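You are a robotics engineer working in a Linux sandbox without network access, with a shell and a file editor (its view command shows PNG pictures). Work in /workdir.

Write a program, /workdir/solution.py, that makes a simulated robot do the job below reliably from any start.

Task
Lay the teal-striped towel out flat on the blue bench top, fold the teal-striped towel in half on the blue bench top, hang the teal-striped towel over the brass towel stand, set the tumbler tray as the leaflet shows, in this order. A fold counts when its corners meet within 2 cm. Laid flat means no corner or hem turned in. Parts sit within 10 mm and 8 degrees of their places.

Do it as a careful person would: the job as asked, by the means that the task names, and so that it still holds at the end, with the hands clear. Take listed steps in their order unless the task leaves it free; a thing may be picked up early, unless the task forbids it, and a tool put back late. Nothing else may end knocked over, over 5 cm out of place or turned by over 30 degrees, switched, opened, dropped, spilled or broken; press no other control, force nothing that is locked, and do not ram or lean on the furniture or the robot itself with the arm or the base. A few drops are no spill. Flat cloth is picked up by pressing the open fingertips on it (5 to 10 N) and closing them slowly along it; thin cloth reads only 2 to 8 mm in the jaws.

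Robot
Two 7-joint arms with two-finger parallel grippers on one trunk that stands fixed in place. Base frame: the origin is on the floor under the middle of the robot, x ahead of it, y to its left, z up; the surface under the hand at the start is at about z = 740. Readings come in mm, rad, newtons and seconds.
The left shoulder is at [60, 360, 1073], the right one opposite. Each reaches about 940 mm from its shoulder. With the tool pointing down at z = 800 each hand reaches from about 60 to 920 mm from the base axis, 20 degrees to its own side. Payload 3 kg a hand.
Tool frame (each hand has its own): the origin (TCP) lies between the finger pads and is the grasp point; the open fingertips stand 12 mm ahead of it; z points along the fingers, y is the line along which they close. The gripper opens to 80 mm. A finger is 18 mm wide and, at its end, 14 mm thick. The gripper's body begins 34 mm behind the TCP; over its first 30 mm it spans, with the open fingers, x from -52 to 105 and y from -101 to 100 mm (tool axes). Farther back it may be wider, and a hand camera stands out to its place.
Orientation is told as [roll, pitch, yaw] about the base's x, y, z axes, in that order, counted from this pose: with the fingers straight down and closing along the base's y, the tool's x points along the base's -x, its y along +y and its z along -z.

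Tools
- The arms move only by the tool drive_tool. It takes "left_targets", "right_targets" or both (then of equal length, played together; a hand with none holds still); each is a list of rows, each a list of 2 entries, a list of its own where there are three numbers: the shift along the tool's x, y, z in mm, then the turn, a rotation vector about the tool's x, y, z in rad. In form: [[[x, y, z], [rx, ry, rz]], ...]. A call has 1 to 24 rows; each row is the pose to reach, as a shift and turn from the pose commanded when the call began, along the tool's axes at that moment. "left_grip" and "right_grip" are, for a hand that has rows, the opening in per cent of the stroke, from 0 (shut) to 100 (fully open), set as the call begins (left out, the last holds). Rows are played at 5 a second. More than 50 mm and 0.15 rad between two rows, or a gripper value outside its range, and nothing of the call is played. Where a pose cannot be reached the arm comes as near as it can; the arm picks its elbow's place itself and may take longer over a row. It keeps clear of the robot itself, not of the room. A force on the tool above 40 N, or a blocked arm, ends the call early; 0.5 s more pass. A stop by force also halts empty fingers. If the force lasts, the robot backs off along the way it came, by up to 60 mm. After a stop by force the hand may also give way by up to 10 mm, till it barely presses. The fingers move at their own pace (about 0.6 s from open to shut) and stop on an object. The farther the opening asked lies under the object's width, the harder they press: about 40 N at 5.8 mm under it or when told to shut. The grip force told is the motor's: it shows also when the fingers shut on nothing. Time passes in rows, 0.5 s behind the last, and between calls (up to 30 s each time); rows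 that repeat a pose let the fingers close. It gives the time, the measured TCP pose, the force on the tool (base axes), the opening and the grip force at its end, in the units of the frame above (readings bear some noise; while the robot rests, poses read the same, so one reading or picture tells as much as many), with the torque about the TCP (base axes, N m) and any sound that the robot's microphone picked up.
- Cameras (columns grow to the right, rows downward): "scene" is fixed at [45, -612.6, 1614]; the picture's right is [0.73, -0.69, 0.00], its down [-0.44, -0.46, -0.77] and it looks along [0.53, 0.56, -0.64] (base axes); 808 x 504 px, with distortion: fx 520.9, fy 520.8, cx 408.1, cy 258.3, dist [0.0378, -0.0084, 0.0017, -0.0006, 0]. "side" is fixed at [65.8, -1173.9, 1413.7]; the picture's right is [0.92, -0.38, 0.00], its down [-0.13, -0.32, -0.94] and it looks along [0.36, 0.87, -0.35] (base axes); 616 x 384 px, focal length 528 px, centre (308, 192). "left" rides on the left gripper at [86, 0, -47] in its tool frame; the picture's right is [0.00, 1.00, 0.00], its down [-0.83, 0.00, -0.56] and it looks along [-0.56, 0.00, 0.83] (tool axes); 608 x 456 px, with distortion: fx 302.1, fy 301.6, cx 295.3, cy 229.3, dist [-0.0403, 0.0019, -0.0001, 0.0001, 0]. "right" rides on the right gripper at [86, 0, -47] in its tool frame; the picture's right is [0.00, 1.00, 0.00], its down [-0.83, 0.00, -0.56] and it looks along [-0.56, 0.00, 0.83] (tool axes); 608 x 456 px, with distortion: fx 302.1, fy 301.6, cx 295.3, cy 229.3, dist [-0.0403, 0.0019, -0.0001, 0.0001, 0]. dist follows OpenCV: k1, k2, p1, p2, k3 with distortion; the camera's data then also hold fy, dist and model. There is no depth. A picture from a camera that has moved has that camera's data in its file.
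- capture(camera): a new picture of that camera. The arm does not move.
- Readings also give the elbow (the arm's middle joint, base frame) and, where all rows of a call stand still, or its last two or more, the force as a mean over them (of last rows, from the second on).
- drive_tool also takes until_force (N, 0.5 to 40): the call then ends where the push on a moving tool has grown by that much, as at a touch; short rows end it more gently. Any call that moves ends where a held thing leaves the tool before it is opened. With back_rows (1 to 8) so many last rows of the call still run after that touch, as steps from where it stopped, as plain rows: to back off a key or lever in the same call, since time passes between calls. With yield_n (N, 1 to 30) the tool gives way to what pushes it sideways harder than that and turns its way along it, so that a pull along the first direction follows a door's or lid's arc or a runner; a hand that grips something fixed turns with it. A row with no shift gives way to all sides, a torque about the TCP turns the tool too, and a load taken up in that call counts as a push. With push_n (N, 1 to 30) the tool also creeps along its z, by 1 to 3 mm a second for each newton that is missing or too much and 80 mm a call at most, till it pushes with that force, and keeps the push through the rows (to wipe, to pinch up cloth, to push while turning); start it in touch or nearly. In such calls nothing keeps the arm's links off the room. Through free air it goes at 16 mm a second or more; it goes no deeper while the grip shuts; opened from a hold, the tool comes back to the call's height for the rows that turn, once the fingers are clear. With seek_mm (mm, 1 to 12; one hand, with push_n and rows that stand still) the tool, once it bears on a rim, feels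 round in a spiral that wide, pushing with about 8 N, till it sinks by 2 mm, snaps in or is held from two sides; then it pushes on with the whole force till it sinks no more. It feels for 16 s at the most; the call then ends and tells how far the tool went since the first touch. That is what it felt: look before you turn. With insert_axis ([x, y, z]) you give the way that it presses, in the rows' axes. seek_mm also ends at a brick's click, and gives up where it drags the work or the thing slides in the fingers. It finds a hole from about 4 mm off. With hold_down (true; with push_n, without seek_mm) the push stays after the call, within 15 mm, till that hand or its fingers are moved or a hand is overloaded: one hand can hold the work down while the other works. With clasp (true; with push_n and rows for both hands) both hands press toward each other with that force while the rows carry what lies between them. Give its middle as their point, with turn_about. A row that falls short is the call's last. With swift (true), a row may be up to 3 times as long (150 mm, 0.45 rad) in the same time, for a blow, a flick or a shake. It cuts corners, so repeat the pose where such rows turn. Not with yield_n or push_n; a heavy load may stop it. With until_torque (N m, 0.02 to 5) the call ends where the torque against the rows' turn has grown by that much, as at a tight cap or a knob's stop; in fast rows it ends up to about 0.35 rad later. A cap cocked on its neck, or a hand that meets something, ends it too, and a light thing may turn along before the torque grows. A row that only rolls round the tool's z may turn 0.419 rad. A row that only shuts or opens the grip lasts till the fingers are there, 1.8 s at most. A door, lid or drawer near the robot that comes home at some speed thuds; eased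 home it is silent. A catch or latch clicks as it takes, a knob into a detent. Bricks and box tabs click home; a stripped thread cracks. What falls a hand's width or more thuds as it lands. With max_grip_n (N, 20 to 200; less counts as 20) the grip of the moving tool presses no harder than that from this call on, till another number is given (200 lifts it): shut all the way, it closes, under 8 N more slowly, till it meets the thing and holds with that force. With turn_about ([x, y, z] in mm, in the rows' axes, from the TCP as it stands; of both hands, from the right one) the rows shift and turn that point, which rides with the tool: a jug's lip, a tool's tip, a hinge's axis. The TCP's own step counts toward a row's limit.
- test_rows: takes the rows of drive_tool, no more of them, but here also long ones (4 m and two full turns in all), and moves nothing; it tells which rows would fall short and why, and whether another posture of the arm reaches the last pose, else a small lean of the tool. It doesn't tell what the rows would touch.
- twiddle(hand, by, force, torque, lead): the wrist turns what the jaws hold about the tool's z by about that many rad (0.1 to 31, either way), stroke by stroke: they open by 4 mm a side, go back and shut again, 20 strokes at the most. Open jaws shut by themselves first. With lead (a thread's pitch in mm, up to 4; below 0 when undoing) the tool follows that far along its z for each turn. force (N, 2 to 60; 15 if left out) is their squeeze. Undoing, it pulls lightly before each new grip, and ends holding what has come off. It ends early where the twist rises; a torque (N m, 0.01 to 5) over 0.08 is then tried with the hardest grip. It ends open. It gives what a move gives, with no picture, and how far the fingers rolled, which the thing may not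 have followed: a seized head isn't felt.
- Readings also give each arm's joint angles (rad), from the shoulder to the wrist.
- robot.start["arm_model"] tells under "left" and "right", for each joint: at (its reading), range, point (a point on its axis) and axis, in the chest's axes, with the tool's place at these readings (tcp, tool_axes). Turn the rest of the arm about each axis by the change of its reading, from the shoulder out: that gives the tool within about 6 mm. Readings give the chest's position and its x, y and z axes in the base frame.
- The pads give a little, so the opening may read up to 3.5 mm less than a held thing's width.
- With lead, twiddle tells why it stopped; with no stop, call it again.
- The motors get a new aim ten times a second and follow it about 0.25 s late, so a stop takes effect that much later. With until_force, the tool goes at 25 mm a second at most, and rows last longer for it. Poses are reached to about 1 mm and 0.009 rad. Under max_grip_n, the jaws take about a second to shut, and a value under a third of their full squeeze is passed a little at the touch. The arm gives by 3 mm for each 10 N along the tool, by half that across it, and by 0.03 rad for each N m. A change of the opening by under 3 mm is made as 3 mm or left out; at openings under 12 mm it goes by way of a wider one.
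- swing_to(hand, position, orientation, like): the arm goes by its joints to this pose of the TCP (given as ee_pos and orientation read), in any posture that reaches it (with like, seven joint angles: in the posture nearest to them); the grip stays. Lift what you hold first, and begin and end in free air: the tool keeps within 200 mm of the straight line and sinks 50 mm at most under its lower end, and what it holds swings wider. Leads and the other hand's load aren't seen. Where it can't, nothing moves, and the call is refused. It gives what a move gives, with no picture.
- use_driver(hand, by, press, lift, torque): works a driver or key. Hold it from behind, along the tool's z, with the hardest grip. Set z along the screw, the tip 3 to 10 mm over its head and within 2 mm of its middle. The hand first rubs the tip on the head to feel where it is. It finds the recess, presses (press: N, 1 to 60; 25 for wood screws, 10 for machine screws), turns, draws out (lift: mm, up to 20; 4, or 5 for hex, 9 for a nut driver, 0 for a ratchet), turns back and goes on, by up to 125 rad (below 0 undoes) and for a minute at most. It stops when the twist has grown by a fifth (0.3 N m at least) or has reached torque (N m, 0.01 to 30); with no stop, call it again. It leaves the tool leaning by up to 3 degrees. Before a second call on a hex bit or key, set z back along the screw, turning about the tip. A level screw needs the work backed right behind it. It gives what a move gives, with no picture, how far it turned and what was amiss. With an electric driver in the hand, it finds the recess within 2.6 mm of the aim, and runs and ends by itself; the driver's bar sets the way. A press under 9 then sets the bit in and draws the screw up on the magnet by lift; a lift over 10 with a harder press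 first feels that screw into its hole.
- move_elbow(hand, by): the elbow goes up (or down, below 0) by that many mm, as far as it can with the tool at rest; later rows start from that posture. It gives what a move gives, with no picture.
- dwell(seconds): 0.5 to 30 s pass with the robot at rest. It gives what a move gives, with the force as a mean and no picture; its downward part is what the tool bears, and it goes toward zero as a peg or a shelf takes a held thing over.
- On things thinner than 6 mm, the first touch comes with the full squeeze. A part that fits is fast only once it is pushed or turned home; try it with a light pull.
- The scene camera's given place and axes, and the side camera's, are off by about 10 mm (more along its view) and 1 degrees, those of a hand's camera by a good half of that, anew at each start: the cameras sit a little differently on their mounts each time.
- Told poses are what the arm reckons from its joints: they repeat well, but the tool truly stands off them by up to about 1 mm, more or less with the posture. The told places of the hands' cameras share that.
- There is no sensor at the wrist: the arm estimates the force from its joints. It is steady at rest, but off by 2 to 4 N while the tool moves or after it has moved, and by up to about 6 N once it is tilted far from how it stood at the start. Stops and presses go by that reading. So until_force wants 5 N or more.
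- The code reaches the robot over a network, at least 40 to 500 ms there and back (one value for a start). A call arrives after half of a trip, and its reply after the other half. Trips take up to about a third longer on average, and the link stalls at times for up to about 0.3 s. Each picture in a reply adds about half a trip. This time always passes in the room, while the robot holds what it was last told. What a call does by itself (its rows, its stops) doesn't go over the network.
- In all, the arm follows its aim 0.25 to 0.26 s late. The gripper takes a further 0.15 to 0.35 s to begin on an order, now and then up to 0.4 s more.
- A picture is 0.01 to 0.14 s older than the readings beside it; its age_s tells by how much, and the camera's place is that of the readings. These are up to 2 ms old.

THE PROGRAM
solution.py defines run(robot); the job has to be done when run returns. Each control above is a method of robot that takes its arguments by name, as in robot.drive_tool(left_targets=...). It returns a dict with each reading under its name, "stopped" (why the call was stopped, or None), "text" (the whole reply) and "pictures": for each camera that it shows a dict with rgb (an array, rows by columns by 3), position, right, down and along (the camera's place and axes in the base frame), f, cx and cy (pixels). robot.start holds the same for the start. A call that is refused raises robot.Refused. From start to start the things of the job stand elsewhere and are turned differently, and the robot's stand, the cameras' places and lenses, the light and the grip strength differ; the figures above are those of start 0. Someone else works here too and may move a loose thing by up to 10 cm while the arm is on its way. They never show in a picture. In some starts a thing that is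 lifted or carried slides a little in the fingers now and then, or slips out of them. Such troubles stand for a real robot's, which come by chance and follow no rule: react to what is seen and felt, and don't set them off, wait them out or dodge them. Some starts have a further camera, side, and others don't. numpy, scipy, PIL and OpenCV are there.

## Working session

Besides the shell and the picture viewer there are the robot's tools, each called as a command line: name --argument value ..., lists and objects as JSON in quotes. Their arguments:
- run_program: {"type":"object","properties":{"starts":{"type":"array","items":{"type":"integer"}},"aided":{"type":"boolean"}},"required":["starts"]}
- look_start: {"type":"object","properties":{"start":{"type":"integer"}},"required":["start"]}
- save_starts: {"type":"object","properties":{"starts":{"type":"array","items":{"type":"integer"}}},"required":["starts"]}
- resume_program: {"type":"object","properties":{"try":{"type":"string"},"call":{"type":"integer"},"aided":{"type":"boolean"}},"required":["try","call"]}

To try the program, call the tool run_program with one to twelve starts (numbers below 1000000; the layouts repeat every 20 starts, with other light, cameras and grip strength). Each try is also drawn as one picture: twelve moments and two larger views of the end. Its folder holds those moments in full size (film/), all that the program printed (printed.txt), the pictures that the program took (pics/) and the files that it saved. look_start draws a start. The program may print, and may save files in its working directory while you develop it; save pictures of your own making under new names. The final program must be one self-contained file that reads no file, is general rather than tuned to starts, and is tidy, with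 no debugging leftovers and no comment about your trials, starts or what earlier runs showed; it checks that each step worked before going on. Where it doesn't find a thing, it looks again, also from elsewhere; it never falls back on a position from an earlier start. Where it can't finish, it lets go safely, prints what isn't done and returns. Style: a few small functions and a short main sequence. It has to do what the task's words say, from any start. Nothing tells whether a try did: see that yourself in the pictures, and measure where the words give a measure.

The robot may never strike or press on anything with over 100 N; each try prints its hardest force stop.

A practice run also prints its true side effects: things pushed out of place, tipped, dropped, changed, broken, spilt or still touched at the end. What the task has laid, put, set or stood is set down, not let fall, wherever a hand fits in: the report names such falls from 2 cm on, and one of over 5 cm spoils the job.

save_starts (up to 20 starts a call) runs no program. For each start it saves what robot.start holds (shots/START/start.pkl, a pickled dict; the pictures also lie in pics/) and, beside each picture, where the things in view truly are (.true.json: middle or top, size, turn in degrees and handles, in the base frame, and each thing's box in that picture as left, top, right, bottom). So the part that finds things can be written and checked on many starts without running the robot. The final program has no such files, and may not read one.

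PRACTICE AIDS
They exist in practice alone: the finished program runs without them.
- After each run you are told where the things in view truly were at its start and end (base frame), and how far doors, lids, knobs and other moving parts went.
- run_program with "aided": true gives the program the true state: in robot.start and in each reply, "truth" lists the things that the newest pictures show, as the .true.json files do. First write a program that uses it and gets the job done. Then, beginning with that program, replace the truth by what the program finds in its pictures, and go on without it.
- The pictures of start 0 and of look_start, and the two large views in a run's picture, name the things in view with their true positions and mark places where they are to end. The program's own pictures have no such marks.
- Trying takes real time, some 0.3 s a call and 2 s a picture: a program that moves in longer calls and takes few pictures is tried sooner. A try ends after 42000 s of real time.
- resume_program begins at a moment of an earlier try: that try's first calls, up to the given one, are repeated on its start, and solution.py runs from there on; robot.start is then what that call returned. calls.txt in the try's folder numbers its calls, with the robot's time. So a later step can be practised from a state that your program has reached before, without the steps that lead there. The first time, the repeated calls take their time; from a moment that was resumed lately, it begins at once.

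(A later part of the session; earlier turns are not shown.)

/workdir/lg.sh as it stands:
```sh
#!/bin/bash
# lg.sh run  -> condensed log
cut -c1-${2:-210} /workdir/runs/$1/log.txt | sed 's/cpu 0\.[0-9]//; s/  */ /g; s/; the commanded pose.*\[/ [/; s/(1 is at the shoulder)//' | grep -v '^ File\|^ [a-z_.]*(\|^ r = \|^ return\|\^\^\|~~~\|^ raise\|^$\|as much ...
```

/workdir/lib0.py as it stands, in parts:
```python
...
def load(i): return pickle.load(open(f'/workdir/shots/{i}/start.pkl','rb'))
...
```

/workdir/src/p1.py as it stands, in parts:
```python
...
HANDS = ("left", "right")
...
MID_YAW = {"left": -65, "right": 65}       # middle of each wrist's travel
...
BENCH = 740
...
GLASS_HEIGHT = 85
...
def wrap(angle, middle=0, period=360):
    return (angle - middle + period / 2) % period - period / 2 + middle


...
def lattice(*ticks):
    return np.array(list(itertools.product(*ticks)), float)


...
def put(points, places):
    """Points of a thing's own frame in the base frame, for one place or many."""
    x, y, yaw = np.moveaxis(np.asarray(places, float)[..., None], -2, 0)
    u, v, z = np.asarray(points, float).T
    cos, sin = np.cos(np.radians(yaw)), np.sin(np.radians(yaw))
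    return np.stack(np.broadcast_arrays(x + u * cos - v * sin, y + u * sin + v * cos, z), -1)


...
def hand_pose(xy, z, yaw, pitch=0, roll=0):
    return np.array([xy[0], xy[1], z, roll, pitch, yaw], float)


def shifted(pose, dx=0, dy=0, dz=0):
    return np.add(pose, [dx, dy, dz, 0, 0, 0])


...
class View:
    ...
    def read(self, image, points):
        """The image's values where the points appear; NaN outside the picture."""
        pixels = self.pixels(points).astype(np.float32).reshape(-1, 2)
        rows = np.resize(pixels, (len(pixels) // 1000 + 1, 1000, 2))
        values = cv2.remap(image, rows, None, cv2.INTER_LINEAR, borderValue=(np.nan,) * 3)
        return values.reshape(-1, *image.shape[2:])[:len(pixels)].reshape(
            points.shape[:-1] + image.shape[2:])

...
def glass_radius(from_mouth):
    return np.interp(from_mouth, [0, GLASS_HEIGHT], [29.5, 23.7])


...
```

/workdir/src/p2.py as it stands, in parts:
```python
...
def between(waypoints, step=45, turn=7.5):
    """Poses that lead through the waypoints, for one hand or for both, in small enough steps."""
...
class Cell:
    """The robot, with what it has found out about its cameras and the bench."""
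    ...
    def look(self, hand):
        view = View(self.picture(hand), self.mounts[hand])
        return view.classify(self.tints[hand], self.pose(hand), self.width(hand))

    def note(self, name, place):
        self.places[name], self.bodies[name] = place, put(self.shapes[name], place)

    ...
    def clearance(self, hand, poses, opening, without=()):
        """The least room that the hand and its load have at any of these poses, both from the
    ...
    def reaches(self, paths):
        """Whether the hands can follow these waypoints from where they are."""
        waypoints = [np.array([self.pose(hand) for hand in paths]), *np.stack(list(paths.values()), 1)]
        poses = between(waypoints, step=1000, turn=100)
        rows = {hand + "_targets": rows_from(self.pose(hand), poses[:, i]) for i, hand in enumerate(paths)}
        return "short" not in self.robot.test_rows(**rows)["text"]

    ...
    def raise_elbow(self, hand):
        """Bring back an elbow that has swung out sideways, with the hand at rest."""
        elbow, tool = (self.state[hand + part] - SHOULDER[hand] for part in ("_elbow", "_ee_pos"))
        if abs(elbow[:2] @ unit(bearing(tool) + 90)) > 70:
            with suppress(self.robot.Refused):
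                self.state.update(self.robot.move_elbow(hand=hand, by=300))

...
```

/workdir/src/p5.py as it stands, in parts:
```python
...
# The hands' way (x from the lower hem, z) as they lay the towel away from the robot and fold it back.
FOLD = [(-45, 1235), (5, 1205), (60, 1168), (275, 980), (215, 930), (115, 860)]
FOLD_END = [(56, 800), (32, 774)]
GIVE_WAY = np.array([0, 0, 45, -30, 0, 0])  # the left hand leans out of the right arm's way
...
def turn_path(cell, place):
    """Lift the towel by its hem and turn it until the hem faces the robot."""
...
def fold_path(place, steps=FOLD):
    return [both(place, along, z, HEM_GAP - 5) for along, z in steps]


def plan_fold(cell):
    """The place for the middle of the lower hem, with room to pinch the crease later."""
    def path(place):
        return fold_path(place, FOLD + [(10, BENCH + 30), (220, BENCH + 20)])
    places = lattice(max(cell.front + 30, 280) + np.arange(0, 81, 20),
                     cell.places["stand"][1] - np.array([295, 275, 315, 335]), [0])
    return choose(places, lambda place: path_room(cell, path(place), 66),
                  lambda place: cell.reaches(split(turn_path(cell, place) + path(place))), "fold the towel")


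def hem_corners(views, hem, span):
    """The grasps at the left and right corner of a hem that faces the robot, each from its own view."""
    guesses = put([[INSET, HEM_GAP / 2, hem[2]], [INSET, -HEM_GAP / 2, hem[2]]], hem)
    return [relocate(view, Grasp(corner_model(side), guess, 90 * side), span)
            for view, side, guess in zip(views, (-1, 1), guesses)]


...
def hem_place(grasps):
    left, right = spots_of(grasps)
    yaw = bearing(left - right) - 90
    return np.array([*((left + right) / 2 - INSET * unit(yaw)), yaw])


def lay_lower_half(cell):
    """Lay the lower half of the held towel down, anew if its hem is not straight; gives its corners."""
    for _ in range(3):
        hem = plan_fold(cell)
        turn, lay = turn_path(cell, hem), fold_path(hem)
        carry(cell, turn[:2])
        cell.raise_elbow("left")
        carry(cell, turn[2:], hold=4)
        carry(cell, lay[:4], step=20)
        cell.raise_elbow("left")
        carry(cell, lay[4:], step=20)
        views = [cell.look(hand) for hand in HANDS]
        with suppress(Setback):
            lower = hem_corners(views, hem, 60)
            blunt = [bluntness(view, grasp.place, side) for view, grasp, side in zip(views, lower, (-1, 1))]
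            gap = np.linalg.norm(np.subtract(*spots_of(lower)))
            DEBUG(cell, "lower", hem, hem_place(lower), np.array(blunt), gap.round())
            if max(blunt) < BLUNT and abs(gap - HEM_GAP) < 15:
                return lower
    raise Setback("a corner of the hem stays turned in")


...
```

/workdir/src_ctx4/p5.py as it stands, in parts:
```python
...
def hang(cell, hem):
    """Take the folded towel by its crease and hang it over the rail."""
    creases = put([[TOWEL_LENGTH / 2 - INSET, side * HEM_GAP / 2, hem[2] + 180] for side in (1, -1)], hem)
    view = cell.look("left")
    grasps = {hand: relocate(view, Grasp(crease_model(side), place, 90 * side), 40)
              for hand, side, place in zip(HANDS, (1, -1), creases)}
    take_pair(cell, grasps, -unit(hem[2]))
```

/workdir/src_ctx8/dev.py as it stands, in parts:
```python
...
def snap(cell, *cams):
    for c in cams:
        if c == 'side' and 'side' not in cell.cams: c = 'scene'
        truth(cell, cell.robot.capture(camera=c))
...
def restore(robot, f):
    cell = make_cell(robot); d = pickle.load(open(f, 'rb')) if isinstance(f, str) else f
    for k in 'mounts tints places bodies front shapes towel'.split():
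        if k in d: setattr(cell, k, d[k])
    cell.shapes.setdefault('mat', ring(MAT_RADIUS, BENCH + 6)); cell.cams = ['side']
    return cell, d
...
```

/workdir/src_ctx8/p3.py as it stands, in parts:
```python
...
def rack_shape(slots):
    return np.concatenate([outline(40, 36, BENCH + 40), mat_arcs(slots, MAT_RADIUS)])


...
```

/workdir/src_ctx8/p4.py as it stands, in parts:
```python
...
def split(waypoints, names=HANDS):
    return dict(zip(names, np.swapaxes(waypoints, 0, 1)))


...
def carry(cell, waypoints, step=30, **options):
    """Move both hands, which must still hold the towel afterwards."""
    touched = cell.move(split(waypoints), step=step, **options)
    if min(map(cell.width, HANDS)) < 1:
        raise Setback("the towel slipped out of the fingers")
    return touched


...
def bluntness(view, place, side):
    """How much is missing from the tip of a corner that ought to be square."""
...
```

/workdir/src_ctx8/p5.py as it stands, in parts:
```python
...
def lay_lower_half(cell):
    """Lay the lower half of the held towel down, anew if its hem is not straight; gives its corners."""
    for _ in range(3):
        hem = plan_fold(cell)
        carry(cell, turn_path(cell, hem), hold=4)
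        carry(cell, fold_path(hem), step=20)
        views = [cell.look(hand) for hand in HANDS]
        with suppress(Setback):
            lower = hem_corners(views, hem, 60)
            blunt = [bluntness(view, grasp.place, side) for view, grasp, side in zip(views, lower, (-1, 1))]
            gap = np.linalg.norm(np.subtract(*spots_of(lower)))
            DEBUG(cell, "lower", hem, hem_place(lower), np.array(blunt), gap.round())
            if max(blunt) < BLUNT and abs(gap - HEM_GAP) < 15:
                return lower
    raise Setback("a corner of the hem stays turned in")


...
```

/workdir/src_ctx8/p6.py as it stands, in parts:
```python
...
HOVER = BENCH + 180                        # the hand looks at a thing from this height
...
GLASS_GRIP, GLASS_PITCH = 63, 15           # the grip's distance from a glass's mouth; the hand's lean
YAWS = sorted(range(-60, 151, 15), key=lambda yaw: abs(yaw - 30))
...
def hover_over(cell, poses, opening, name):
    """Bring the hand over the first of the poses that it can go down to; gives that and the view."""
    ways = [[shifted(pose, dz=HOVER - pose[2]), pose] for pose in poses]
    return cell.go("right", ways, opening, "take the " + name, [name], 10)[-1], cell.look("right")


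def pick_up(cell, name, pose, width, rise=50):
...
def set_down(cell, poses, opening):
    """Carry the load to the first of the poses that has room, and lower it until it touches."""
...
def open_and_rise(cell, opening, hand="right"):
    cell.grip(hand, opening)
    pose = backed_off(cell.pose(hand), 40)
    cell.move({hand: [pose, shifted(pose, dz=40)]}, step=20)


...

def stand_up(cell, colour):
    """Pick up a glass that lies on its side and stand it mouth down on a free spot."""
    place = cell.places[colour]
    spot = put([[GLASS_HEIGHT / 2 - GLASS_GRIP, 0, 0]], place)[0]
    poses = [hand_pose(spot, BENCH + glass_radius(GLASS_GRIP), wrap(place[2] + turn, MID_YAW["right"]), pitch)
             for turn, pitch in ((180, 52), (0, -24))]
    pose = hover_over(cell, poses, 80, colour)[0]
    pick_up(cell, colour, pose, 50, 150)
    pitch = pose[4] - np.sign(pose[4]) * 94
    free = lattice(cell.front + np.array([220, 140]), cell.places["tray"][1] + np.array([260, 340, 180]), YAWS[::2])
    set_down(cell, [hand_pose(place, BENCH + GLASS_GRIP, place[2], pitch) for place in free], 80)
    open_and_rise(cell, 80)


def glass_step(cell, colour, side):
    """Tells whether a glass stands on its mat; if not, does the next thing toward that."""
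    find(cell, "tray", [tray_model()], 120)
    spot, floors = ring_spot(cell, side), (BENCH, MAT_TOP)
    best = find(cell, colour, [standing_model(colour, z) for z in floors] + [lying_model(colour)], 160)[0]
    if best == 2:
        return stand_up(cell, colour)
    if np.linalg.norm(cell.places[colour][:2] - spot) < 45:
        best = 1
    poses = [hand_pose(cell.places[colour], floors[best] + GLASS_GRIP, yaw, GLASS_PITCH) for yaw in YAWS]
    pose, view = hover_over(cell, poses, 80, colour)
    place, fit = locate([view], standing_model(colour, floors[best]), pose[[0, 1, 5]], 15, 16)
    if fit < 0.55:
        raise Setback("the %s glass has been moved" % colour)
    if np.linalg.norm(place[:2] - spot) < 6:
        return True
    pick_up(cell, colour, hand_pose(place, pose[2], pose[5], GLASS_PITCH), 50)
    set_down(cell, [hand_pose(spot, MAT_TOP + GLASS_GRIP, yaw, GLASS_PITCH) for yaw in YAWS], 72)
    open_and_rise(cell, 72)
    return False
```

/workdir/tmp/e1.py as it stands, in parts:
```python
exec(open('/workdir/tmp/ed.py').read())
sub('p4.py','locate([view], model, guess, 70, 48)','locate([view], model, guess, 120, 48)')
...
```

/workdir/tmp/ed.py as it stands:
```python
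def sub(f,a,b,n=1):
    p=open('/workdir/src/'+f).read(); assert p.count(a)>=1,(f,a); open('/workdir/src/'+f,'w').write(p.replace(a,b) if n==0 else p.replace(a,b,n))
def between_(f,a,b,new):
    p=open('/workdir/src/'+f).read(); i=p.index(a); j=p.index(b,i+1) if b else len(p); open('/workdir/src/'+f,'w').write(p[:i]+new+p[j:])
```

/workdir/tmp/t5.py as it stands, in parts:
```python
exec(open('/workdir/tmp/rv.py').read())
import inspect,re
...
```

View /workdir/tmp/s.png

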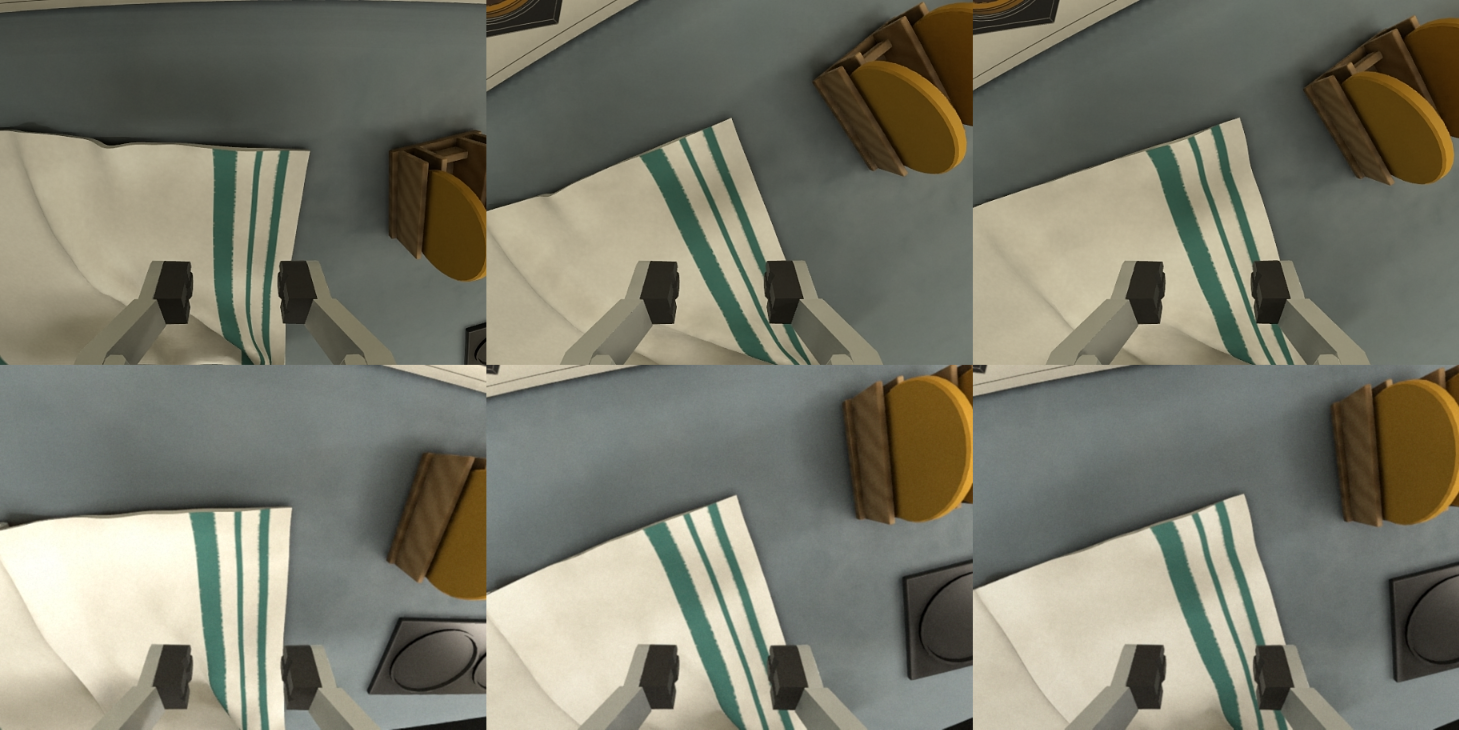

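```bash
cd /workdir && f() { ./lg.sh $1 230 | cut -c1-${2:-170} | grep -v 'Traceback\|^ [a-z]* *[a-z]*[ =(].*[^0-9.]$\|run_path\|posture\|^ usable\| edge -\?1 ' ; }; f 054_start305 | grep -v locate | awk '/CHECKPOINT flat/{exit} {print}' | head -44; echo ...; f 054_start305 | awk '/CHECKPOINT hang/{c=1} c' | sed -n 1,50p | cut -c1-150
```

```text
[ 9.6] CHECKPOINT survey
[ 17.9] flat [0.87, 0.88, 0.75, 0.46] [291. 234. 223. 291.] [ 338. -7. 329. -213. 566. -50. 374. -224.]
[ 17.9] plan_flat first [428. -29. 0.] L [ 334. -49. 1135. 0. 9. -0.] 0.0 R [ 420. -450. 1120. -0. -0. 32.] 79.9 
[ 30.3] pinch left L [340. -12. 756. 0. 0. -89.] 3.2 R [ 420. -450. 1120. -0. -0. 32.] 79.9 
[ 45.2] pinch right L [339. 117. 827. -0. -0. -90.] 3.2 R [ 331. -210. 756. 0. -1. 61.] 3.6 
[ 45.2] take_near_edge L [339. 117. 827. -0. -0. -90.] 3.2 R [ 331. -210. 756. 0. -1. 61.] 3.6 
[ 60.2] spread L [325. 187. 774. 0. 45. -90.] 2.9 R [ 326. -247. 772. -0. 14. 90.] 3.2 
[ 70.8] flat [0.74, 0.9, 0.81, 0.82] [40. 40. 37. 17.] [ 337. 207. 301. -191. 563. 203. 550. -238.]
[ 70.8] blunt [30. 6. 5. 5.]
[ 82.2] slide left L [382. 148. 843. -0. 30. -65.] 0.0 R [ 420. -449. 1120. 0. -0. 33.] 79.9 
[ 82.2] untuck L [382. 148. 843. -0. 30. -65.] 0.0 R [ 420. -449. 1120. 0. -0. 33.] 79.9 
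[ 86.7] flat [0.77, 0.91, 0.83, 0.81] [47. 47. 38. 9.] [ 310. 203. 301. -191. 564. 202. 550. -238.]
[ 86.7] blunt [6. 5. 4. 6.]
[ 90.7] SETBACK there is no room to slide it flat_step>touch_up>smooth>slide>go>choose
[ 90.7] lay_down L [ 420. 450. 1120. -0. 0. -32.] 0.0 R [ 420. -450. 1120. -0. 0. 32.] 79.9 
[ 96.9] flat [0.76, 0.89, 0.84, 0.84] [46. 46. 37. 8.] [ 310. 203. 300. -191. 564. 202. 550. -238.]
[ 96.9] blunt [6. 5. 4. 5.]
[101.8] SETBACK there is no room to slide it flat_step>touch_up>smooth>slide>go>choose
[101.8] lay_down L [ 420. 450. 1120. 0. -0. -32.] 0.0 R [ 420. -450. 1121. 0. 0. 32.] 79.9 
[107.3] flat [0.75, 0.9, 0.82, 0.81] [46. 46. 37. 7.] [ 310. 203. 300. -191. 563. 202. 551. -238.]
[107.3] blunt [5. 6. 5. 5.]
[111.5] SETBACK there is no room to slide it flat_step>touch_up>smooth>slide>go>choose
[111.5] lay_down L [ 420. 450. 1120. 0. 0. -33.] 0.0 R [ 420. -450. 1120. -0. 0. 32.] 79.9 
[116.9] flat [0.77, 0.9, 0.82, 0.81] [45. 45. 36. 7.] [ 310. 204. 301. -191. 565. 202. 551. -238.]
[116.9] blunt [6. 6. 6. 8.]
[121.2] SETBACK there is no room to slide it flat_step>touch_up>smooth>slide>go>choose
[121.2] lay_down L [ 420. 451. 1120. 0. -0. -32.] 0.0 R [ 420. -450. 1120. 0. 0. 33.] 79.9 
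[127.4] flat [0.77, 0.88, 0.84, 0.84] [46. 46. 37. 7.] [ 310. 204. 300. -191. 564. 202. 550. -238.]
[127.4] blunt [6. 5. 5. 5.]
[132.3] SETBACK there is no room to slide it flat_step>touch_up>smooth>slide>go>choose
[132.3] lay_down L [ 420. 450. 1120. 0. 0. -32.] 0.0 R [ 420. -450. 1121. 0. 0. 33.] 79.9 
[132.3] SETBACK there is no room to slide it towel_steps>persist
[132.3] lay_down L [ 420. 450. 1120. 0. 0. -32.] 0.0 R [ 420. -450. 1121. 0. 0. 33.] 79.9 
[139.3] flat [0.76, 0.9, 0.82, 0.81] [45. 45. 37. 7.] [ 309. 204. 300. -191. 563. 202. 550. -238.]
[139.3] plan_flat edge [408. -29. 0.] L [ 387. -5. 1134. -0. 9. 0.] 0.0 R [ 420. -451. 1120. -0. -0. 32.] 79.9 
[152.4] pinch left L [ 308. 191. 759. 0. 30. -105.] 4.0 R [ 420. -451. 1120. -0. -0. 32.] 79.9 
[163.5] pinch right L [ 307. 190. 759. 0. 30. -105.] 4.0 R [ 302. -184. 757. -0. 10. 83.] 4.0 
[178.2] spread L [306. 190. 774. 0. 45. -90.] 4.0 R [ 307. -246. 771. -1. 21. 90.] 3.6 
[184.0] SETBACK an arm did not reach its pose flat_step>sweep_off>move
[184.0] lay_down L [252. 195. 761. -1. 47. -90.] 15.8 R [ 253. -247. 759. 0. 22. 90.] 15.8 
[201.1] flat [0.87, 0.94, 0.85, 0.81] [6. 6. 6. 4.] [ 290. 200. 273. -233. 542. 194. 528. -247.]
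[201.1] blunt [5. 5. 4. 6.]
...
[337.4] CHECKPOINT hang
[340.5] towel done ['first', 'edge'] 7
 search tray -> [ 320.5 -378.3 84.9] 0.74
 locate mat [ 316. -425. 0.] 24 -> [0. 0. 0.] 0.00
 locate mat [ 439. -335. 30.] 12 -> [ 437.2 -335.3 31.8] 0.89
[353.8] pick_up mat L [ 420. 450. 1120. 0. -0. -32.] 79.9 R [ 438. -336. 920. 0. 0. 32.] 5.0 
[360.3] set_down L [ 420. 450. 1120. 0. -0. -32.] 79.9 R [ 323. -433. 799. 43. -0. 45.] 5.0 
[366.0] lay_mat L [ 420. 450. 1120. 0. -0. -32.] 79.9 R [ 335. -446. 878. 43. -0. 45.] 76.0 
 search tray -> [ 321.2 -379.1 84.1] 0.72
 locate mat [ 316. -426. 0.] 24 -> [ 317.8 -426.5 0. ] 0.72
 search tray -> [ 321.5 -379.2 84.5] 0.71
 locate mat [ 326. -332. 0.] 24 -> [0. 0. 0.] 0.00
 locate mat [ 439. -335. 30.] 12 -> [ 431.9 -339.6 31.6] 0.08
 locate mat [ 461. -373. 30.] 12 -> [ 459.4 -373.3 31.6] 0.92
[383.7] pick_up mat L [ 420. 450. 1120. 0. -0. -32.] 79.9 R [ 460. -374. 919. -0. -0. 32.] 5.0 
[390.4] set_down L [ 420. 450. 1120. 0. -0. -32.] 79.9 R [ 329. -343. 799. 43. 0. 15.] 5.0 
[396.4] lay_mat L [ 421. 450. 1120. 0. -0. -32.] 79.9 R [ 333. -359. 878. 43. 0. 15.] 76.0 
 search tray -> [ 321.2 -378.8 85.7] 0.70
 locate mat [ 325. -332. 0.] 24 -> [ 328.7 -339.7 0. ] 0.61
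[410.6] slide right L [ 420. 450. 1120. 0. -0. -32.] 79.9 R [ 353. -332. 865. -0. 15. -0.] 0.4 
 search tray -> [ 319.6 -377.8 86.1] 0.70
 locate mat [ 323. -331. 0.] 24 -> [ 328.1 -337.5 0. ] 0.61
 [423.5] stop/sound: stopped in row 5 (right hand): the force on the tool passed its limit at 40 N (the readings are from after the stop) []
[423.5] SETBACK stopped in row 5 (right hand): the force on the tool passed its limit at 40 N (the readings are from after the stop); th mat_step>slid
 push_n=7, insert_axis=(-axes_of(pose)[2]).tolist(), **options)
[423.5] lay_down L [ 420. 450. 1120. 0. -0. -32.] 79.9 R [ 332. -337. 766. 0. 15. 0.] 0.0 
 search tray -> [ 321.6 -378.4 85. ] 0.71
 locate mat [ 326. -332. 0.] 24 -> [ 326.4 -338.1 0. ] 0.57
 [440.2] stop/sound: stopped in row 5 (right hand): the force on the tool passed its limit at 40 N (the readings are from after the stop) []
[440.2] SETBACK stopped in row 5 (right hand): the force on the tool passed its limit at 40 N (the readings are from after the stop); th mat_step>slid
 push_n=7, insert_axis=(-axes_of(pose)[2]).tolist(), **options)
[440.2] lay_down L [ 420. 450. 1120. 0. -0. -32.] 79.9 R [ 331. -338. 767. 0. 15. -0.] 0.0 
 search tray -> [ 320.8 -377.6 85.5] 0.69
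 locate mat [ 324. -331. 0.] 24 -> [ 330.2 -334.1 0. ] 0.71
 [458.8] stop/sound: stopped in row 5 (right hand): the force on the tool passed its limit at 40 N (the readings are from after the stop) []
[458.8] SETBACK stopped in row 5 (right hand): the force on the tool passed its limit at 40 N (the readings are from after the stop); th mat_step>slid
 push_n=7, insert_axis=(-axes_of(pose)[2]).tolist(), **options)
[458.8] lay_down L [ 420. 450. 1120. 0. -0. -32.] 79.9 R [ 336. -334. 766. 0. 15. -0.] 0.0 
 search tray -> [ 321.2 -378.3 84.5] 0.71
 locate mat [ 326. -331. 0.] 24 -> [ 326.5 -330. 0. ] 0.73
 search tray -> [ 320. -378.7 85.1] 0.72
 search green -> [ 346. -559.8 332. ] 0.83
 search green -> [ 342.9 -550.6 268.9] 0.85
 search green -> [ 357.3 -574.9 300.2] 0.62
 locate green [ 346. -560. 30.] 15 -> [ 346.8 -563.1 14.6] 0.80
[485.3] pick_up green L [ 420. 450. 1120. 0. -0. -32.] 79.9 R [ 347. -562. 852. 0. 15. 30.] 50.8 
[490.5] set_down L [ 420. 449. 1120. 0. -0. -32.] 79.9 R [ 324. -332. 815. -0. 15. 30.] 50.8 
 search tray -> [ 320.8 -377.8 85.5] 0.67
 search green -> [ 330. -335.5 290.4] 0.82
 search green -> [ 323.8 -329.8 287.8] 0.82
```

```bash
cd /workdir && f() { ./lg.sh $1 230 | cut -c1-${2:-170} | grep -v 'Traceback\|^ [a-z]* *[a-z]*[ =(].*[^0-9.]$\|run_path\|posture\|^ usable\| edge -\?1 ' ; }; f 054_start301 | awk '/SETBACK/{exit} {print}' | tail -n +8 | grep -v "200 ->\|240 ->" | cut -c1-140; echo ...; f 054_start308 | awk '/pick_up green/{c=1} c' | sed -n 1,24p | cut -c1-150; ls runs/054_start301/pics | grep png | head -40 | tr '\n' ' '; ls runs/054_start308/pics | grep png | tail -22 | tr '\n' ' '
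```

```text
[ 19.5] flat [0.88, 0.67, 0.47, 0.51] [297. 315. 315. 297.] [529. 152. 518. -46. 537. 148. 564. -58.]
 locate teal [ 464. -273. 81.] 120 -> [0. 0. 0.] 0.00
 locate striped [ 464. -273. 81.] 120 -> [0. 0. 0.] 0.00
 locate teal [ 289. -184. 48.] 120 -> [0. 0. 0.] 0.00
 locate striped [ 289. -184. 48.] 120 -> [0. 0. 0.] 0.00
 locate teal [501. 386. 271.] 120 -> [0. 0. 0.] 0.00
 locate striped [501. 386. 271.] 120 -> [0. 0. 0.] 0.00
 locate teal [851. 402. 238.] 120 -> [0. 0. 0.] 0.00
 locate striped [851. 402. 238.] 120 -> [0. 0. 0.] 0.00
 locate teal [ 577. -279. 94.] 120 -> [0. 0. 0.] 0.00
 locate striped [ 577. -279. 94.] 120 -> [ 723. -292. 139.2] 0.18
 locate teal [ 260. -148. 41.] 120 -> [0. 0. 0.] 0.00
 locate striped [ 260. -148. 41.] 120 -> [0. 0. 0.] 0.00
 locate teal [590. 378. 260.] 120 -> [0. 0. 0.] 0.00
 locate striped [590. 378. 260.] 120 -> [0. 0. 0.] 0.00
 locate teal [659. 459. 249.] 120 -> [0. 0. 0.] 0.00
 locate striped [659. 459. 249.] 120 -> [0. 0. 0.] 0.00
[ 19.5] plan_flat first [536. 120. 0.] L [ 452. 101. 1135. 0. 9. 0.] 0.0 R [ 420. -449. 1120. -0. -0. 32.] 80.0 
 locate striped [530. 150. -99.] 30 -> [527.8 147.3 -98.1] 1.00
[ 32.6] pinch left L [528. 147. 756. 0. -1. -98.] 4.4 R [ 420. -450. 1120. -0. -0. 32.] 80.0 
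 locate striped [519. -4. 78.] 160 -> [518.2 -35.2 71.2] 0.93
[ 49.0] slide right L [529. 265. 828. -0. 0. -90.] 4.4 R [456. -17. 854. -0. 0. -19.] 0.0 
 locate striped [457. 24. 78.] 160 -> [475.2 -29.6 74.3] 0.98
 locate striped [475. -30. 74.] 30 -> [474.4 -29.6 74. ] 1.00
[ 62.8] pinch right L [529. 265. 828. -0. 0. -90.] 4.4 R [476. -29. 756. -0. -0. 74.] 4.6 
[ 62.8] take_near_edge L [529. 265. 828. -0. 0. -90.] 4.4 R [476. -29. 756. -0. -0. 74.] 4.6 
[ 78.1] spread L [434. 338. 773. 0. 45. -90.] 4.2 R [436. -94. 771. -0. 0. 90.] 4.2 
[ 88.6] flat [0.91, 0.9, 0.83, 0.85] [6. 9. 3. 9.] [ 413. 343. 427. -100. 671. 350. 676. -87.]
[ 88.6] blunt [ 3. 10. 6. 5.]
[ 98.1] slide left L [580. 306. 843. 0. 30. -65.] 69.7 R [ 420. -451. 1119. 0. -0. 32.] 80.0 
[102.7] flat [0.92, 0.93, 0.85, 0.88] [4. 6. 1. 6.] [428. 359. 422. -85. 684. 356. 674. -83.]
[102.7] blunt [ 3. 10. 4. 6.]
[102.7] CHECKPOINT flat
[107.2] hem_shift [-21. 20.] L [ 518. -22. 1086. 0. 9. 0.] 0.0 R [ 420. -450. 1120. 0. -0. 32.] 80.0 
[117.2] slide left L [525. 49. 852. -0. -0. -65.] 69.7 R [ 420. -450. 1120. 0. -0. 32.] 80.0 
[121.4] hem_shift L [ 496. -4. 1086. 0. 9. 1.] 0.0 R [ 420. -450. 1120. -0. -0. 33.] 80.0 
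 locate teal [415. -73. 93.] 30 -> [414.9 -72.5 90.8] 0.99
[131.6] pinch left L [416. -73. 756. 0. -0. 0.] 5.3 R [ 420. -450. 1120. -0. -0. 33.] 80.0 
 locate teal [656. -66. 89.] 30 -> [ 643.9 -101.6 90.3] 0.97
 locate teal [ 644. -102. 90.] 30 -> [642.6 -99.8 84.4] 0.98
[151.7] pinch right L [415. -73. 798. -30. -0. 1.] 5.1 R [637. -99. 758. -0. 20. 175.] 5.7 
[151.7] plan_fold [396. 115. 0.] L [415. -73. 798. -30. -0. 1.] 5.1 R [637. -99. 758. -0. 20. 175.] 5.7 
 locate teal [416. 244. 0.] 60 -> [403.9 226.5 25.3] 0.14
[168.6] plan_fold [396. 115. 0.] L [511. 240. 860. 0. -0. -90.] 4.8 R [513. -12. 859. -0. 0. 90.] 5.5 
 locate teal [416. 244. 0.] 60 -> [404.7 237. 2.6] 0.17
[184.6] plan_fold [396. 115. 0.] L [512. 242. 859. 0. -0. -90.] 4.8 R [513. -11. 858. -1. 0. 90.] 5.5 
 locate teal [416. 244. 0.] 60 -> [408.4 247. -11.7] 0.19
...
[331.0] pick_up green L [ 420. 450. 1120. -0. 0. -33.] 80.1 R [ 463. -459. 853. 0. 15. 30.] 50.7 
 [332.8] stop/sound: stopped in row 4 (right hand): the held thing left the tool []
[332.8] SETBACK stopped in row 4 (right hand): the held thing left the tool; the commanded pose is now the measured one glass_step>set_down>go>move
 search tray -> [ 332.3 -440.3 73.5] 0.84
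 search green -> [ 425.5 -452.6 220.6] 0.67
 search green -> [ 424.8 -454.9 224.7] 0.69
 search green -> [ 451.2 -433.1 174.2] 0.91
 search green -> [ 409.1 -451.5 203.9] 0.62
 search green -> [ 405.9 -455.5 209.3] 0.62
 search green -> [ 454.8 -433. 174.5] 0.79
[356.5] SETBACK there is no room to take the green glass_step>stand_up>hover_over>go>choose
[356.5] lay_down L [ 419. 449. 1120. -0. 0. -33.] 80.1 R [ 420. -450. 1120. -0. 0. 32.] 80.1 
 search tray -> [ 332.4 -440.6 73.1] 0.84
 search green -> [ 452.2 -418.4 33.3] 0.63
 search green -> [ 416. -411.6 145.7] 0.61
 search green -> [ 451.8 -435. 174.6] 0.79
[372.8] SETBACK there is no room to take the green glass_step>stand_up>hover_over>go>choose
[372.8] lay_down L [ 419. 449. 1120. -0. 0. -33.] 80.1 R [ 420. -450. 1120. 0. -0. 32.] 80.1 
 search tray -> [ 332.3 -440.1 73.6] 0.82
 search green -> [ 434.9 -462.7 236.7] 0.66
 search green -> [ 435.8 -467.3 238.9] 0.67
 search green -> [ 457.7 -434.3 175.3] 0.85
[384.1] SETBACK there is no room to take the green glass_step>stand_up>hover_over>go>choose
[384.1] lay_down L [ 419. 449. 1120. -0. 0. -33.] 80.1 R [ 420. -450. 1120. 0. 0. 32.] 80.1 
000_left.png 000_right.png 000_scene.png 000_side.png 001_left.png 002_right.png 004_left.png 005_right.png 008_left.png 009_right.png 011_left.png 012_right.png 013_side.png 020_left.png 025_left.png 035_right.png 046_right.png 049_right.png 069_left.png 082_left.png 083_side.png 089_left.png 102_left.png 106_left.png 115_right.png 119_right.png 133_left.png 134_right.png 142_left.png 143_right.png 151_left.png 152_right.png 153_side.png 154_left.png 155_right.png 169_left.png 170_side.png 171_left.png 172_right.png 178_left.png 250_right.png 258_right.png 261_right.png 264_right.png 267_side.png 268_left.png 269_right.png 273_right.png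 277_right.png 280_side.png 281_left.png 282_right.png 286_right.png 289_right.png 292_side.png 293_left.png 294_right.png 297_right.png 300_right.png 303_side.png 304_left.png 305_right.png 
```

```bash
cd /workdir && cat > tmp/pp.py <<'EOF'
import cv2,glob,sys,numpy as np
# pp.py scale cols run:n,n,n run:n
sc,cols=float(sys.argv[1]),int(sys.argv[2]); ims=[]
for a in sys.argv[3:]:
    r,ns=a.split(':')
    for n in ns.split(','):
        f=glob.glob(f'/workdir/runs/{r}/pics/{int(n):03d}_*.png')[0]; im=cv2.resize(cv2.imread(f),(608,456)); cv2.putText(im,r[-3:]+':'+n,(5,22),0,.7,(0,0,255),2); ims.append(im)
while len(ims)%cols: ims.append(ims[0]*0)
cv2.imwrite('/workdir/tmp/s.png',cv2.resize(np.vstack([np.hstack(ims[i:i+cols]) for i in range(0,len(ims),cols)]),None,fx=sc,fy=sc,interpolation=cv2.INTER_AREA))
EOF
python3 tmp/pp.py 0.7 4 054_start301:82,119,133,134,151,153 054_start308:264,277
```

```text
(no output)
```

View /workdir/tmp/s.png

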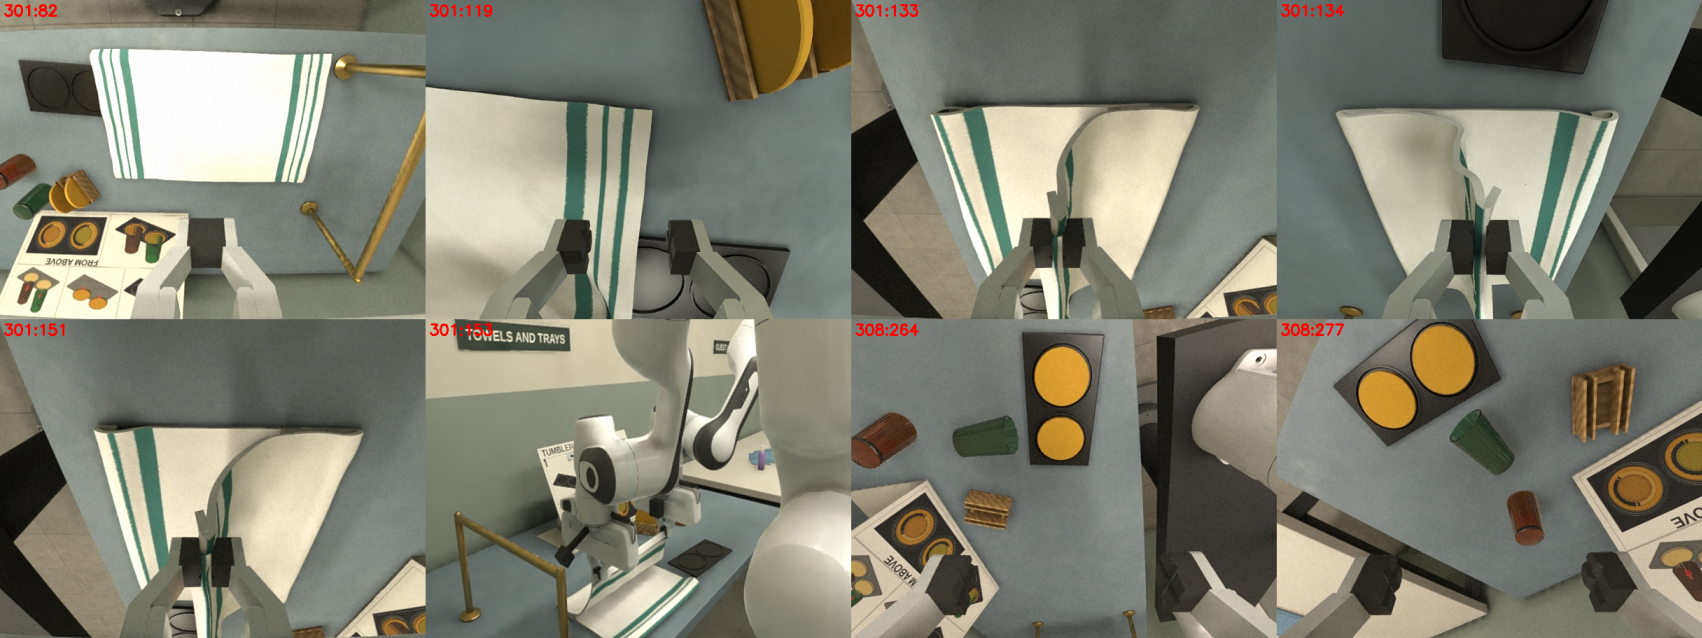

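```bash
cd /workdir && cat > tmp/t6.py <<'EOF'
exec(open('/workdir/tmp/rv.py').read())
class R: start={}
d=pickle.load(open('/workdir/runs/054_start308/hang.pkl','rb'))
c=Cell(R); c.front=d['front']; c.places=d['places']; c.bodies=d['bodies']; c.shapes=d['shapes']
c.bodies["rack"] = put(rack_shape(()), c.places["rack"])
print(c.places)
place=np.array([452,-434,175.]); c.note('green',place)
spot = put([[GLASS_HEIGHT / 2 - GLASS_GRIP, 0, 0]], place)[0]
for turn in (180,0):
    for pitch in (-35,-24,-10,0,15,30,40,52,60):
        p=hand_pose(spot, BENCH + glass_radius(GLASS_GRIP), wrap(place[2] + turn, MID_YAW["right"]), pitch)
        way=[shifted(p, dz=HOVER - p[2]), p]
        print(turn,pitch,p, [ (n, round(c.clearance('right',between(way,25),80,[m for m in c.bodies if m!=n]))) for n in c.bodies if n not in('green','stand')])
EOF
python3 tmp/t6.py; ./lg.sh 054_start308 200 | grep "no reach" | sort | uniq -c; grep -n "" runs/054_start301/calls.txt | awk '$2>149 && $2<155' | head
```

```text
{'leaflet': array([ 632.7, -166.8,   -5.5]), 'stand': array([455.9, 361.1,  -1. ]), 'tray': array([ 332.5, -438.7,   73.3]), 'rack': array([ 526.7, -282.7,  -30.3]), 'green': array([ 464.8, -459.7,    0. ]), 'brown': array([ 599.4, -480.2,    0. ])}
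180 -35 [ 472.4 -435.8  765.2    0.   -35.    -5. ] [('leaflet', 20), ('tray', -5), ('rack', 20), ('brown', 20)]
180 -24 [ 472.4 -435.8  765.2    0.   -24.    -5. ] [('leaflet', 31), ('tray', 10), ('rack', 31), ('brown', 31)]
180 -10 [ 472.4 -435.8  765.2    0.   -10.    -5. ] [('leaflet', 51), ('tray', 31), ('rack', 31), ('brown', 51)]
180 0 [ 472.4 -435.8  765.2    0.     0.    -5. ] [('leaflet', 60), ('tray', 46), ('rack', 22), ('brown', 44)]
180 15 [ 472.4 -435.8  765.2    0.    15.    -5. ] [('leaflet', 60), ('tray', 57), ('rack', 8), ('brown', 14)]
180 30 [ 472.4 -435.8  765.2    0.    30.    -5. ] [('leaflet', 51), ('tray', 56), ('rack', 7), ('brown', -13)]
180 40 [ 472.4 -435.8  765.2    0.    40.    -5. ] [('leaflet', 23), ('tray', 56), ('rack', 7), ('brown', -15)]
180 52 [ 472.4 -435.8  765.2    0.    52.    -5. ] [('leaflet', -1), ('tray', 56), ('rack', 7), ('brown', -25)]
180 60 [ 472.4 -435.8  765.2    0.    60.    -5. ] [('leaflet', -1), ('tray', 57), ('rack', 7), ('brown', -41)]
0 -35 [ 472.4 -435.8  765.2    0.   -35.   175. ] [('leaflet', 41), ('tray', 56), ('rack', 10), ('brown', -10)]
0 -24 [ 472.4 -435.8  765.2    0.   -24.   175. ] [('leaflet', 46), ('tray', 56), ('rack', 13), ('brown', -10)]
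0 -10 [ 472.4 -435.8  765.2    0.   -10.   175. ] [('leaflet', 54), ('tray', 58), ('rack', 20), ('brown', -4)]
0 0 [ 472.4 -435.8  765.2    0.     0.   175. ] [('leaflet', 60), ('tray', 52), ('rack', 26), ('brown', 3)]
0 15 [ 472.4 -435.8  765.2    0.    15.   175. ] [('leaflet', 43), ('tray', 36), ('rack', 35), ('brown', 12)]
0 30 [ 472.4 -435.8  765.2    0.    30.   175. ] [('leaflet', 24), ('tray', 20), ('rack', 24), ('brown', 24)]
0 40 [ 472.4 -435.8  765.2    0.    40.   175. ] [('leaflet', 18), ('tray', 10), ('rack', 18), ('brown', 18)]
0 52 [ 472.4 -435.8  765.2    0.    52.   175. ] [('leaflet', 19), ('tray', 2), ('rack', 19), ('brown', 19)]
0 60 [ 472.4 -435.8  765.2    0.    60.   175. ] [('leaflet', 24), ('tray', -4), ('rack', 24), ('brown', 24)]
102:102 151.7 s drive_tool
103:103 151.9 s test_rows
104:104 154.6 s drive_tool
```

```bash
cd /workdir && python3 - <<'EOF'
exec(open('/workdir/tmp/ed.py').read())
between_('p6.py','def stand_up(','def glass_step(','''def stand_up(cell, colour):
    """Pick up a glass that lies on its side and stand it mouth down on a free spot. If the hand
    has no room to lean as that takes, only lay the glass there."""
    place = cell.places[colour]
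    spot = put([[GLASS_HEIGHT / 2 - GLASS_GRIP, 0, 0]], place)[0]
    poses = [hand_pose(spot, BENCH + glass_radius(GLASS_GRIP), wrap(place[2] + turn, MID_YAW["right"]), pitch)
             for turn, pitch in ((180, 52), (0, -24), (180, 0), (0, 0), (180, -15), (0, 15), (180, 15))]
    pose = hover_over(cell, poses, 80, colour)[0]
    leans = abs(pose[4]) > 20
    pick_up(cell, colour, pose, 50, 150 if leans else 60)
    z, pitch = (BENCH + GLASS_GRIP, pose[4] - np.sign(pose[4]) * 94) if leans else pose[[2, 4]]
    free = lattice(cell.front + np.array([220, 140]), cell.places["tray"][1] + np.array([260, 340, 180]), YAWS[::2])
    set_down(cell, [hand_pose(place, z, place[2], pitch) for place in free], 80)
    open_and_rise(cell, 80)


''')
sub('p5.py','''        turn, lay = turn_path(cell, hem), fold_path(hem)
        carry(cell, turn[:2])
        cell.raise_elbow("left")
        carry(cell, turn[2:], hold=4)
        carry(cell, lay[:4], step=20)
        cell.raise_elbow("left")
        carry(cell, lay[4:], step=20)
''','''        carry(cell, turn_path(cell, hem), hold=4)
        carry(cell, fold_path(hem), step=20)
        cell.raise_elbow("left")
        carry(cell, fold_path(hem, FOLD_BACK), step=20)
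''')
sub('p5.py','''FOLD = [(-45, 1235), (5, 1205), (60, 1168), (275, 980), (215, 930), (115, 860)]
''','''FOLD = [(-45, 1235), (5, 1205), (60, 1168), (275, 980)]
FOLD_BACK = [(215, 930), (115, 860)]
''')
sub('p5.py','''        return fold_path(place, FOLD + [(10, BENCH + 30), (220, BENCH + 20)])''','''        return fold_path(place, FOLD + FOLD_BACK + [(10, BENCH + 30), (220, BENCH + 20)])''')
sub('p5.py','''cell.reaches(split(turn_path(cell, place) + path(place)))''','''cell.reaches(split(turn_path(cell, place) + fold_path(place)))''')
sub('p2.py','''> 70:''','''> 110:''')
EOF
cat > src/t.py <<'EOF'
def run(robot):
    cell, d = restore(robot, '/workdir/runs/054_start301/flat.pkl')
    cell.state = dict(robot.start); hem = np.array([396, 115, 0.])
    S = [(-65, 1235), (-60, 1212), (40, 1190), (90, 1150), (275, 980)]
    S2 = [(-65, 1235), (-60, 1222), (60, 1185), (110, 1140), (285, 980)]
    for name, steps, step in (('base', FOLD, 20), ('fast', FOLD, 42), ('shallow', S, 20), ('shallow fast', S, 42), ('s2', S2, 20), ('s2 fast', S2, 42), ('base', FOLD, 20)):
        carry(cell, turn_path(cell, hem)[:-1] + fold_path(hem, steps)[:1], hold=4); snap(cell, 'side')
        carry(cell, fold_path(hem, steps), step=step); cell.raise_elbow('left')
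        carry(cell, fold_path(hem, FOLD_BACK), step=20)
        views = [cell.look(hand) for hand in HANDS]
        try:
            lower = hem_corners(views, hem, 70)
            print(name, hem_place(lower), np.array([bluntness(view, grasp.place, side) for view, grasp, side in zip(views, lower, (-1, 1))]))
        except Setback as e: print(name, e)
EOF
./make.sh src/dev.py src/t.py
```

```text
1661 solution.py
```

resume_program --try "054_start301" --call 102

```text
start 301: the program ran to its end; ended at 261 s after 53 calls; force stops 0; side effects: service towel is still touched; picture: runs/055_start301/film.png
truly, at the start (base frame, mm): 
truly, at the end (base frame, mm): 
base [392. 119.  -2.] [3. 4.]
fast [385. 119.  -1.] [3. 3.]
shallow [388. 120.  -2.] [2. 4.]
shallow fast [404. 121.  -2.] [2. 3.]
s2 [399. 121.  -2.] [2. 3.]
s2 fast [424. 123.  -1.] [2. 4.]
base [397. 124.  -1.] [3. 5.]
```

```bash
cd /workdir && cat > src/t.py <<'EOF'
def run(robot):
    cell, d = restore(robot, '/workdir/runs/054_start301/flat.pkl')
    cell.state = dict(robot.start); hem = np.array([396, 115, 0.])
    S = [(-55, 1235), (-50, 1215), (40, 1190), (90, 1150), (275, 980)]
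    for name, steps, step in (('base', FOLD, 20), ('fast', FOLD, 42), ('shallow', S, 20), ('shallow fast', S, 42)):
      for hold in (2, 3, 4, 5):
        carry(cell, turn_path(cell, hem)[:-1] + fold_path(hem, steps)[:1], hold=hold)
        carry(cell, fold_path(hem, steps), step=step); cell.raise_elbow('left')
        carry(cell, fold_path(hem, FOLD_BACK), step=30)
        views = [cell.look(hand) for hand in HANDS]
        try:
            lower = hem_corners(views, hem, 70)
            print(name, hold, hem_place(lower), np.array([bluntness(view, grasp.place, side) for view, grasp, side in zip(views, lower, (-1, 1))]))
        except Setback as e: print(name, hold, e)
EOF
./make.sh src/dev.py src/t.py
```

```text
1661 solution.py
```

resume_program --try "054_start301" --call 102

```text
start 301: the program ran to its end; ended at 368 s after 97 calls; force stops 0; side effects: service towel is still touched; picture: runs/056_start301/film.png
truly, at the start (base frame, mm): 
truly, at the end (base frame, mm): 
base 2 [405. 122.  -3.] [2. 4.]
base 3 [416. 117.  -1.] [3. 3.]
base 4 [409. 118.  -2.] [3. 2.]
base 5 [397. 119.   1.] [3. 3.]
fast 2 [396. 123.  -2.] [4. 3.]
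fast 3 [397. 121.  -2.] [3. 2.]
fast 4 [393. 121.  -2.] [3. 3.]
fast 5 [389. 121.  -0.] [2. 3.]
shallow 2 [397. 124.  -3.] [3. 3.]
shallow 3 [399. 125.  -1.] [4. 3.]
shallow 4 [388. 124.  -1.] [3. 4.]
shallow 5 [394. 123.  -0.] [2. 5.]
shallow fast 2 [414. 123.  -2.] [2. 3.]
shallow fast 3 [397. 126.  -3.] [2. 4.]
shallow fast 4 [390. 125.  -2.] [3. 3.]
shallow fast 5 [397. 119.  -0.] [3. 3.]
```

```bash
cd /workdir && sed -n 102,122p runs/054_start301/calls.txt; sed -n 100,112p runs/055_start301/calls.txt; cat > src/t.py <<'EOF'
def run(robot):
    cell, d = restore(robot, '/workdir/runs/054_start301/flat.pkl')
    cell.state = dict(robot.start); hem = np.array([396, 115, 0.])
    S = [(-55, 1235), (-50, 1215), (40, 1190), (90, 1150), (275, 980)]
    for name, steps, step in (('base', FOLD, 20), ('base', FOLD, 20), ('shallow', S, 20), ('fast', FOLD, 42), ('shallow fast', S, 42)):
        carry(cell, turn_path(cell, hem)[:-1] + fold_path(hem, steps)[:1], hold=4); snap(cell, 'side')
        carry(cell, fold_path(hem, steps), step=step); cell.raise_elbow('left')
        carry(cell, fold_path(hem, FOLD_BACK), step=30)
        views = [cell.look(hand) for hand in HANDS]
        try:
            lower = hem_corners(views, hem, 70)
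            print(name, hem_place(lower), np.array([bluntness(view, grasp.place, side) for view, grasp, side in zip(views, lower, (-1, 1))]))
        except Setback as e: print(name, e)
EOF
./make.sh src/dev.py src/t.py
```

```text
102 151.7 s drive_tool
103 151.9 s test_rows
104 154.6 s drive_tool
105 159.7 s drive_tool
106 162.8 s drive_tool
107 165.7 s drive_tool
108 168.6 s drive_tool
109 168.8 s capture
110 169.1 s capture
111 169.4 s test_rows
112 171.0 s drive_tool
113 175.5 s drive_tool
114 178.6 s drive_tool
115 181.5 s drive_tool
116 184.6 s drive_tool
117 184.7 s capture
118 185.1 s capture
119 185.4 s test_rows
120 186.9 s drive_tool
121 191.4 s drive_tool
122 194.5 s drive_tool
100 144.1 s drive_tool
101 145.4 s drive_tool
102 151.7 s drive_tool
103 156.6 s drive_tool
104 160.5 s drive_tool
105 160.6 s capture
106 163.8 s drive_tool
107 166.7 s drive_tool
108 169.6 s drive_tool
109 169.8 s capture
110 170.1 s capture
111 173.4 s drive_tool
112 176.3 s drive_tool
1660 solution.py
```

resume_program --try "054_start301" --call 108

```text
start 301: the program ran to its end; ended at 240 s after 38 calls; force stops 0; side effects: service towel is still touched; picture: runs/057_start301/film.png
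truly, at the start (base frame, mm): 
truly, at the end (base frame, mm): 
base the towel is not where it was seen
base [386. 121.  -1.] [2. 2.]
shallow [392. 121.  -1.] [2. 2.]
fast [394. 123.  -2.] [3. 3.]
shallow fast [394. 118.   0.] [3. 3.]
```

```bash
cd /workdir && ls runs/057_start301/pics | grep png | tr '\n' ' '; python3 - <<'EOF'
import cv2,glob,numpy as np
fs=sorted(glob.glob('/workdir/runs/057_start301/pics/*_side.png'))[-5:-1]+sorted(glob.glob('/workdir/runs/055_start301/pics/*_side.png'))[-7:-5]
print(fs)
ims=[cv2.resize(cv2.imread(f)[30:330,120:420],None,fx=1.6,fy=1.6,interpolation=cv2.INTER_CUBIC) for f in fs]
cv2.imwrite('/workdir/tmp/s.png',np.vstack([np.hstack(ims[:3]),np.hstack(ims[3:])]))
EOF
```

```text
138_side.png 143_left.png 144_right.png 147_side.png 152_left.png 153_right.png 157_side.png 161_left.png 162_right.png 166_side.png 169_left.png 170_right.png 174_side.png 177_left.png 178_right.png ['/workdir/runs/057_start301/pics/138_side.png', '/workdir/runs/057_start301/pics/147_side.png', '/workdir/runs/057_start301/pics/157_side.png', '/workdir/runs/057_start301/pics/166_side.png', '/workdir/runs/055_start301/pics/129_side.png', '/workdir/runs/055_start301/pics/138_side.png']
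```

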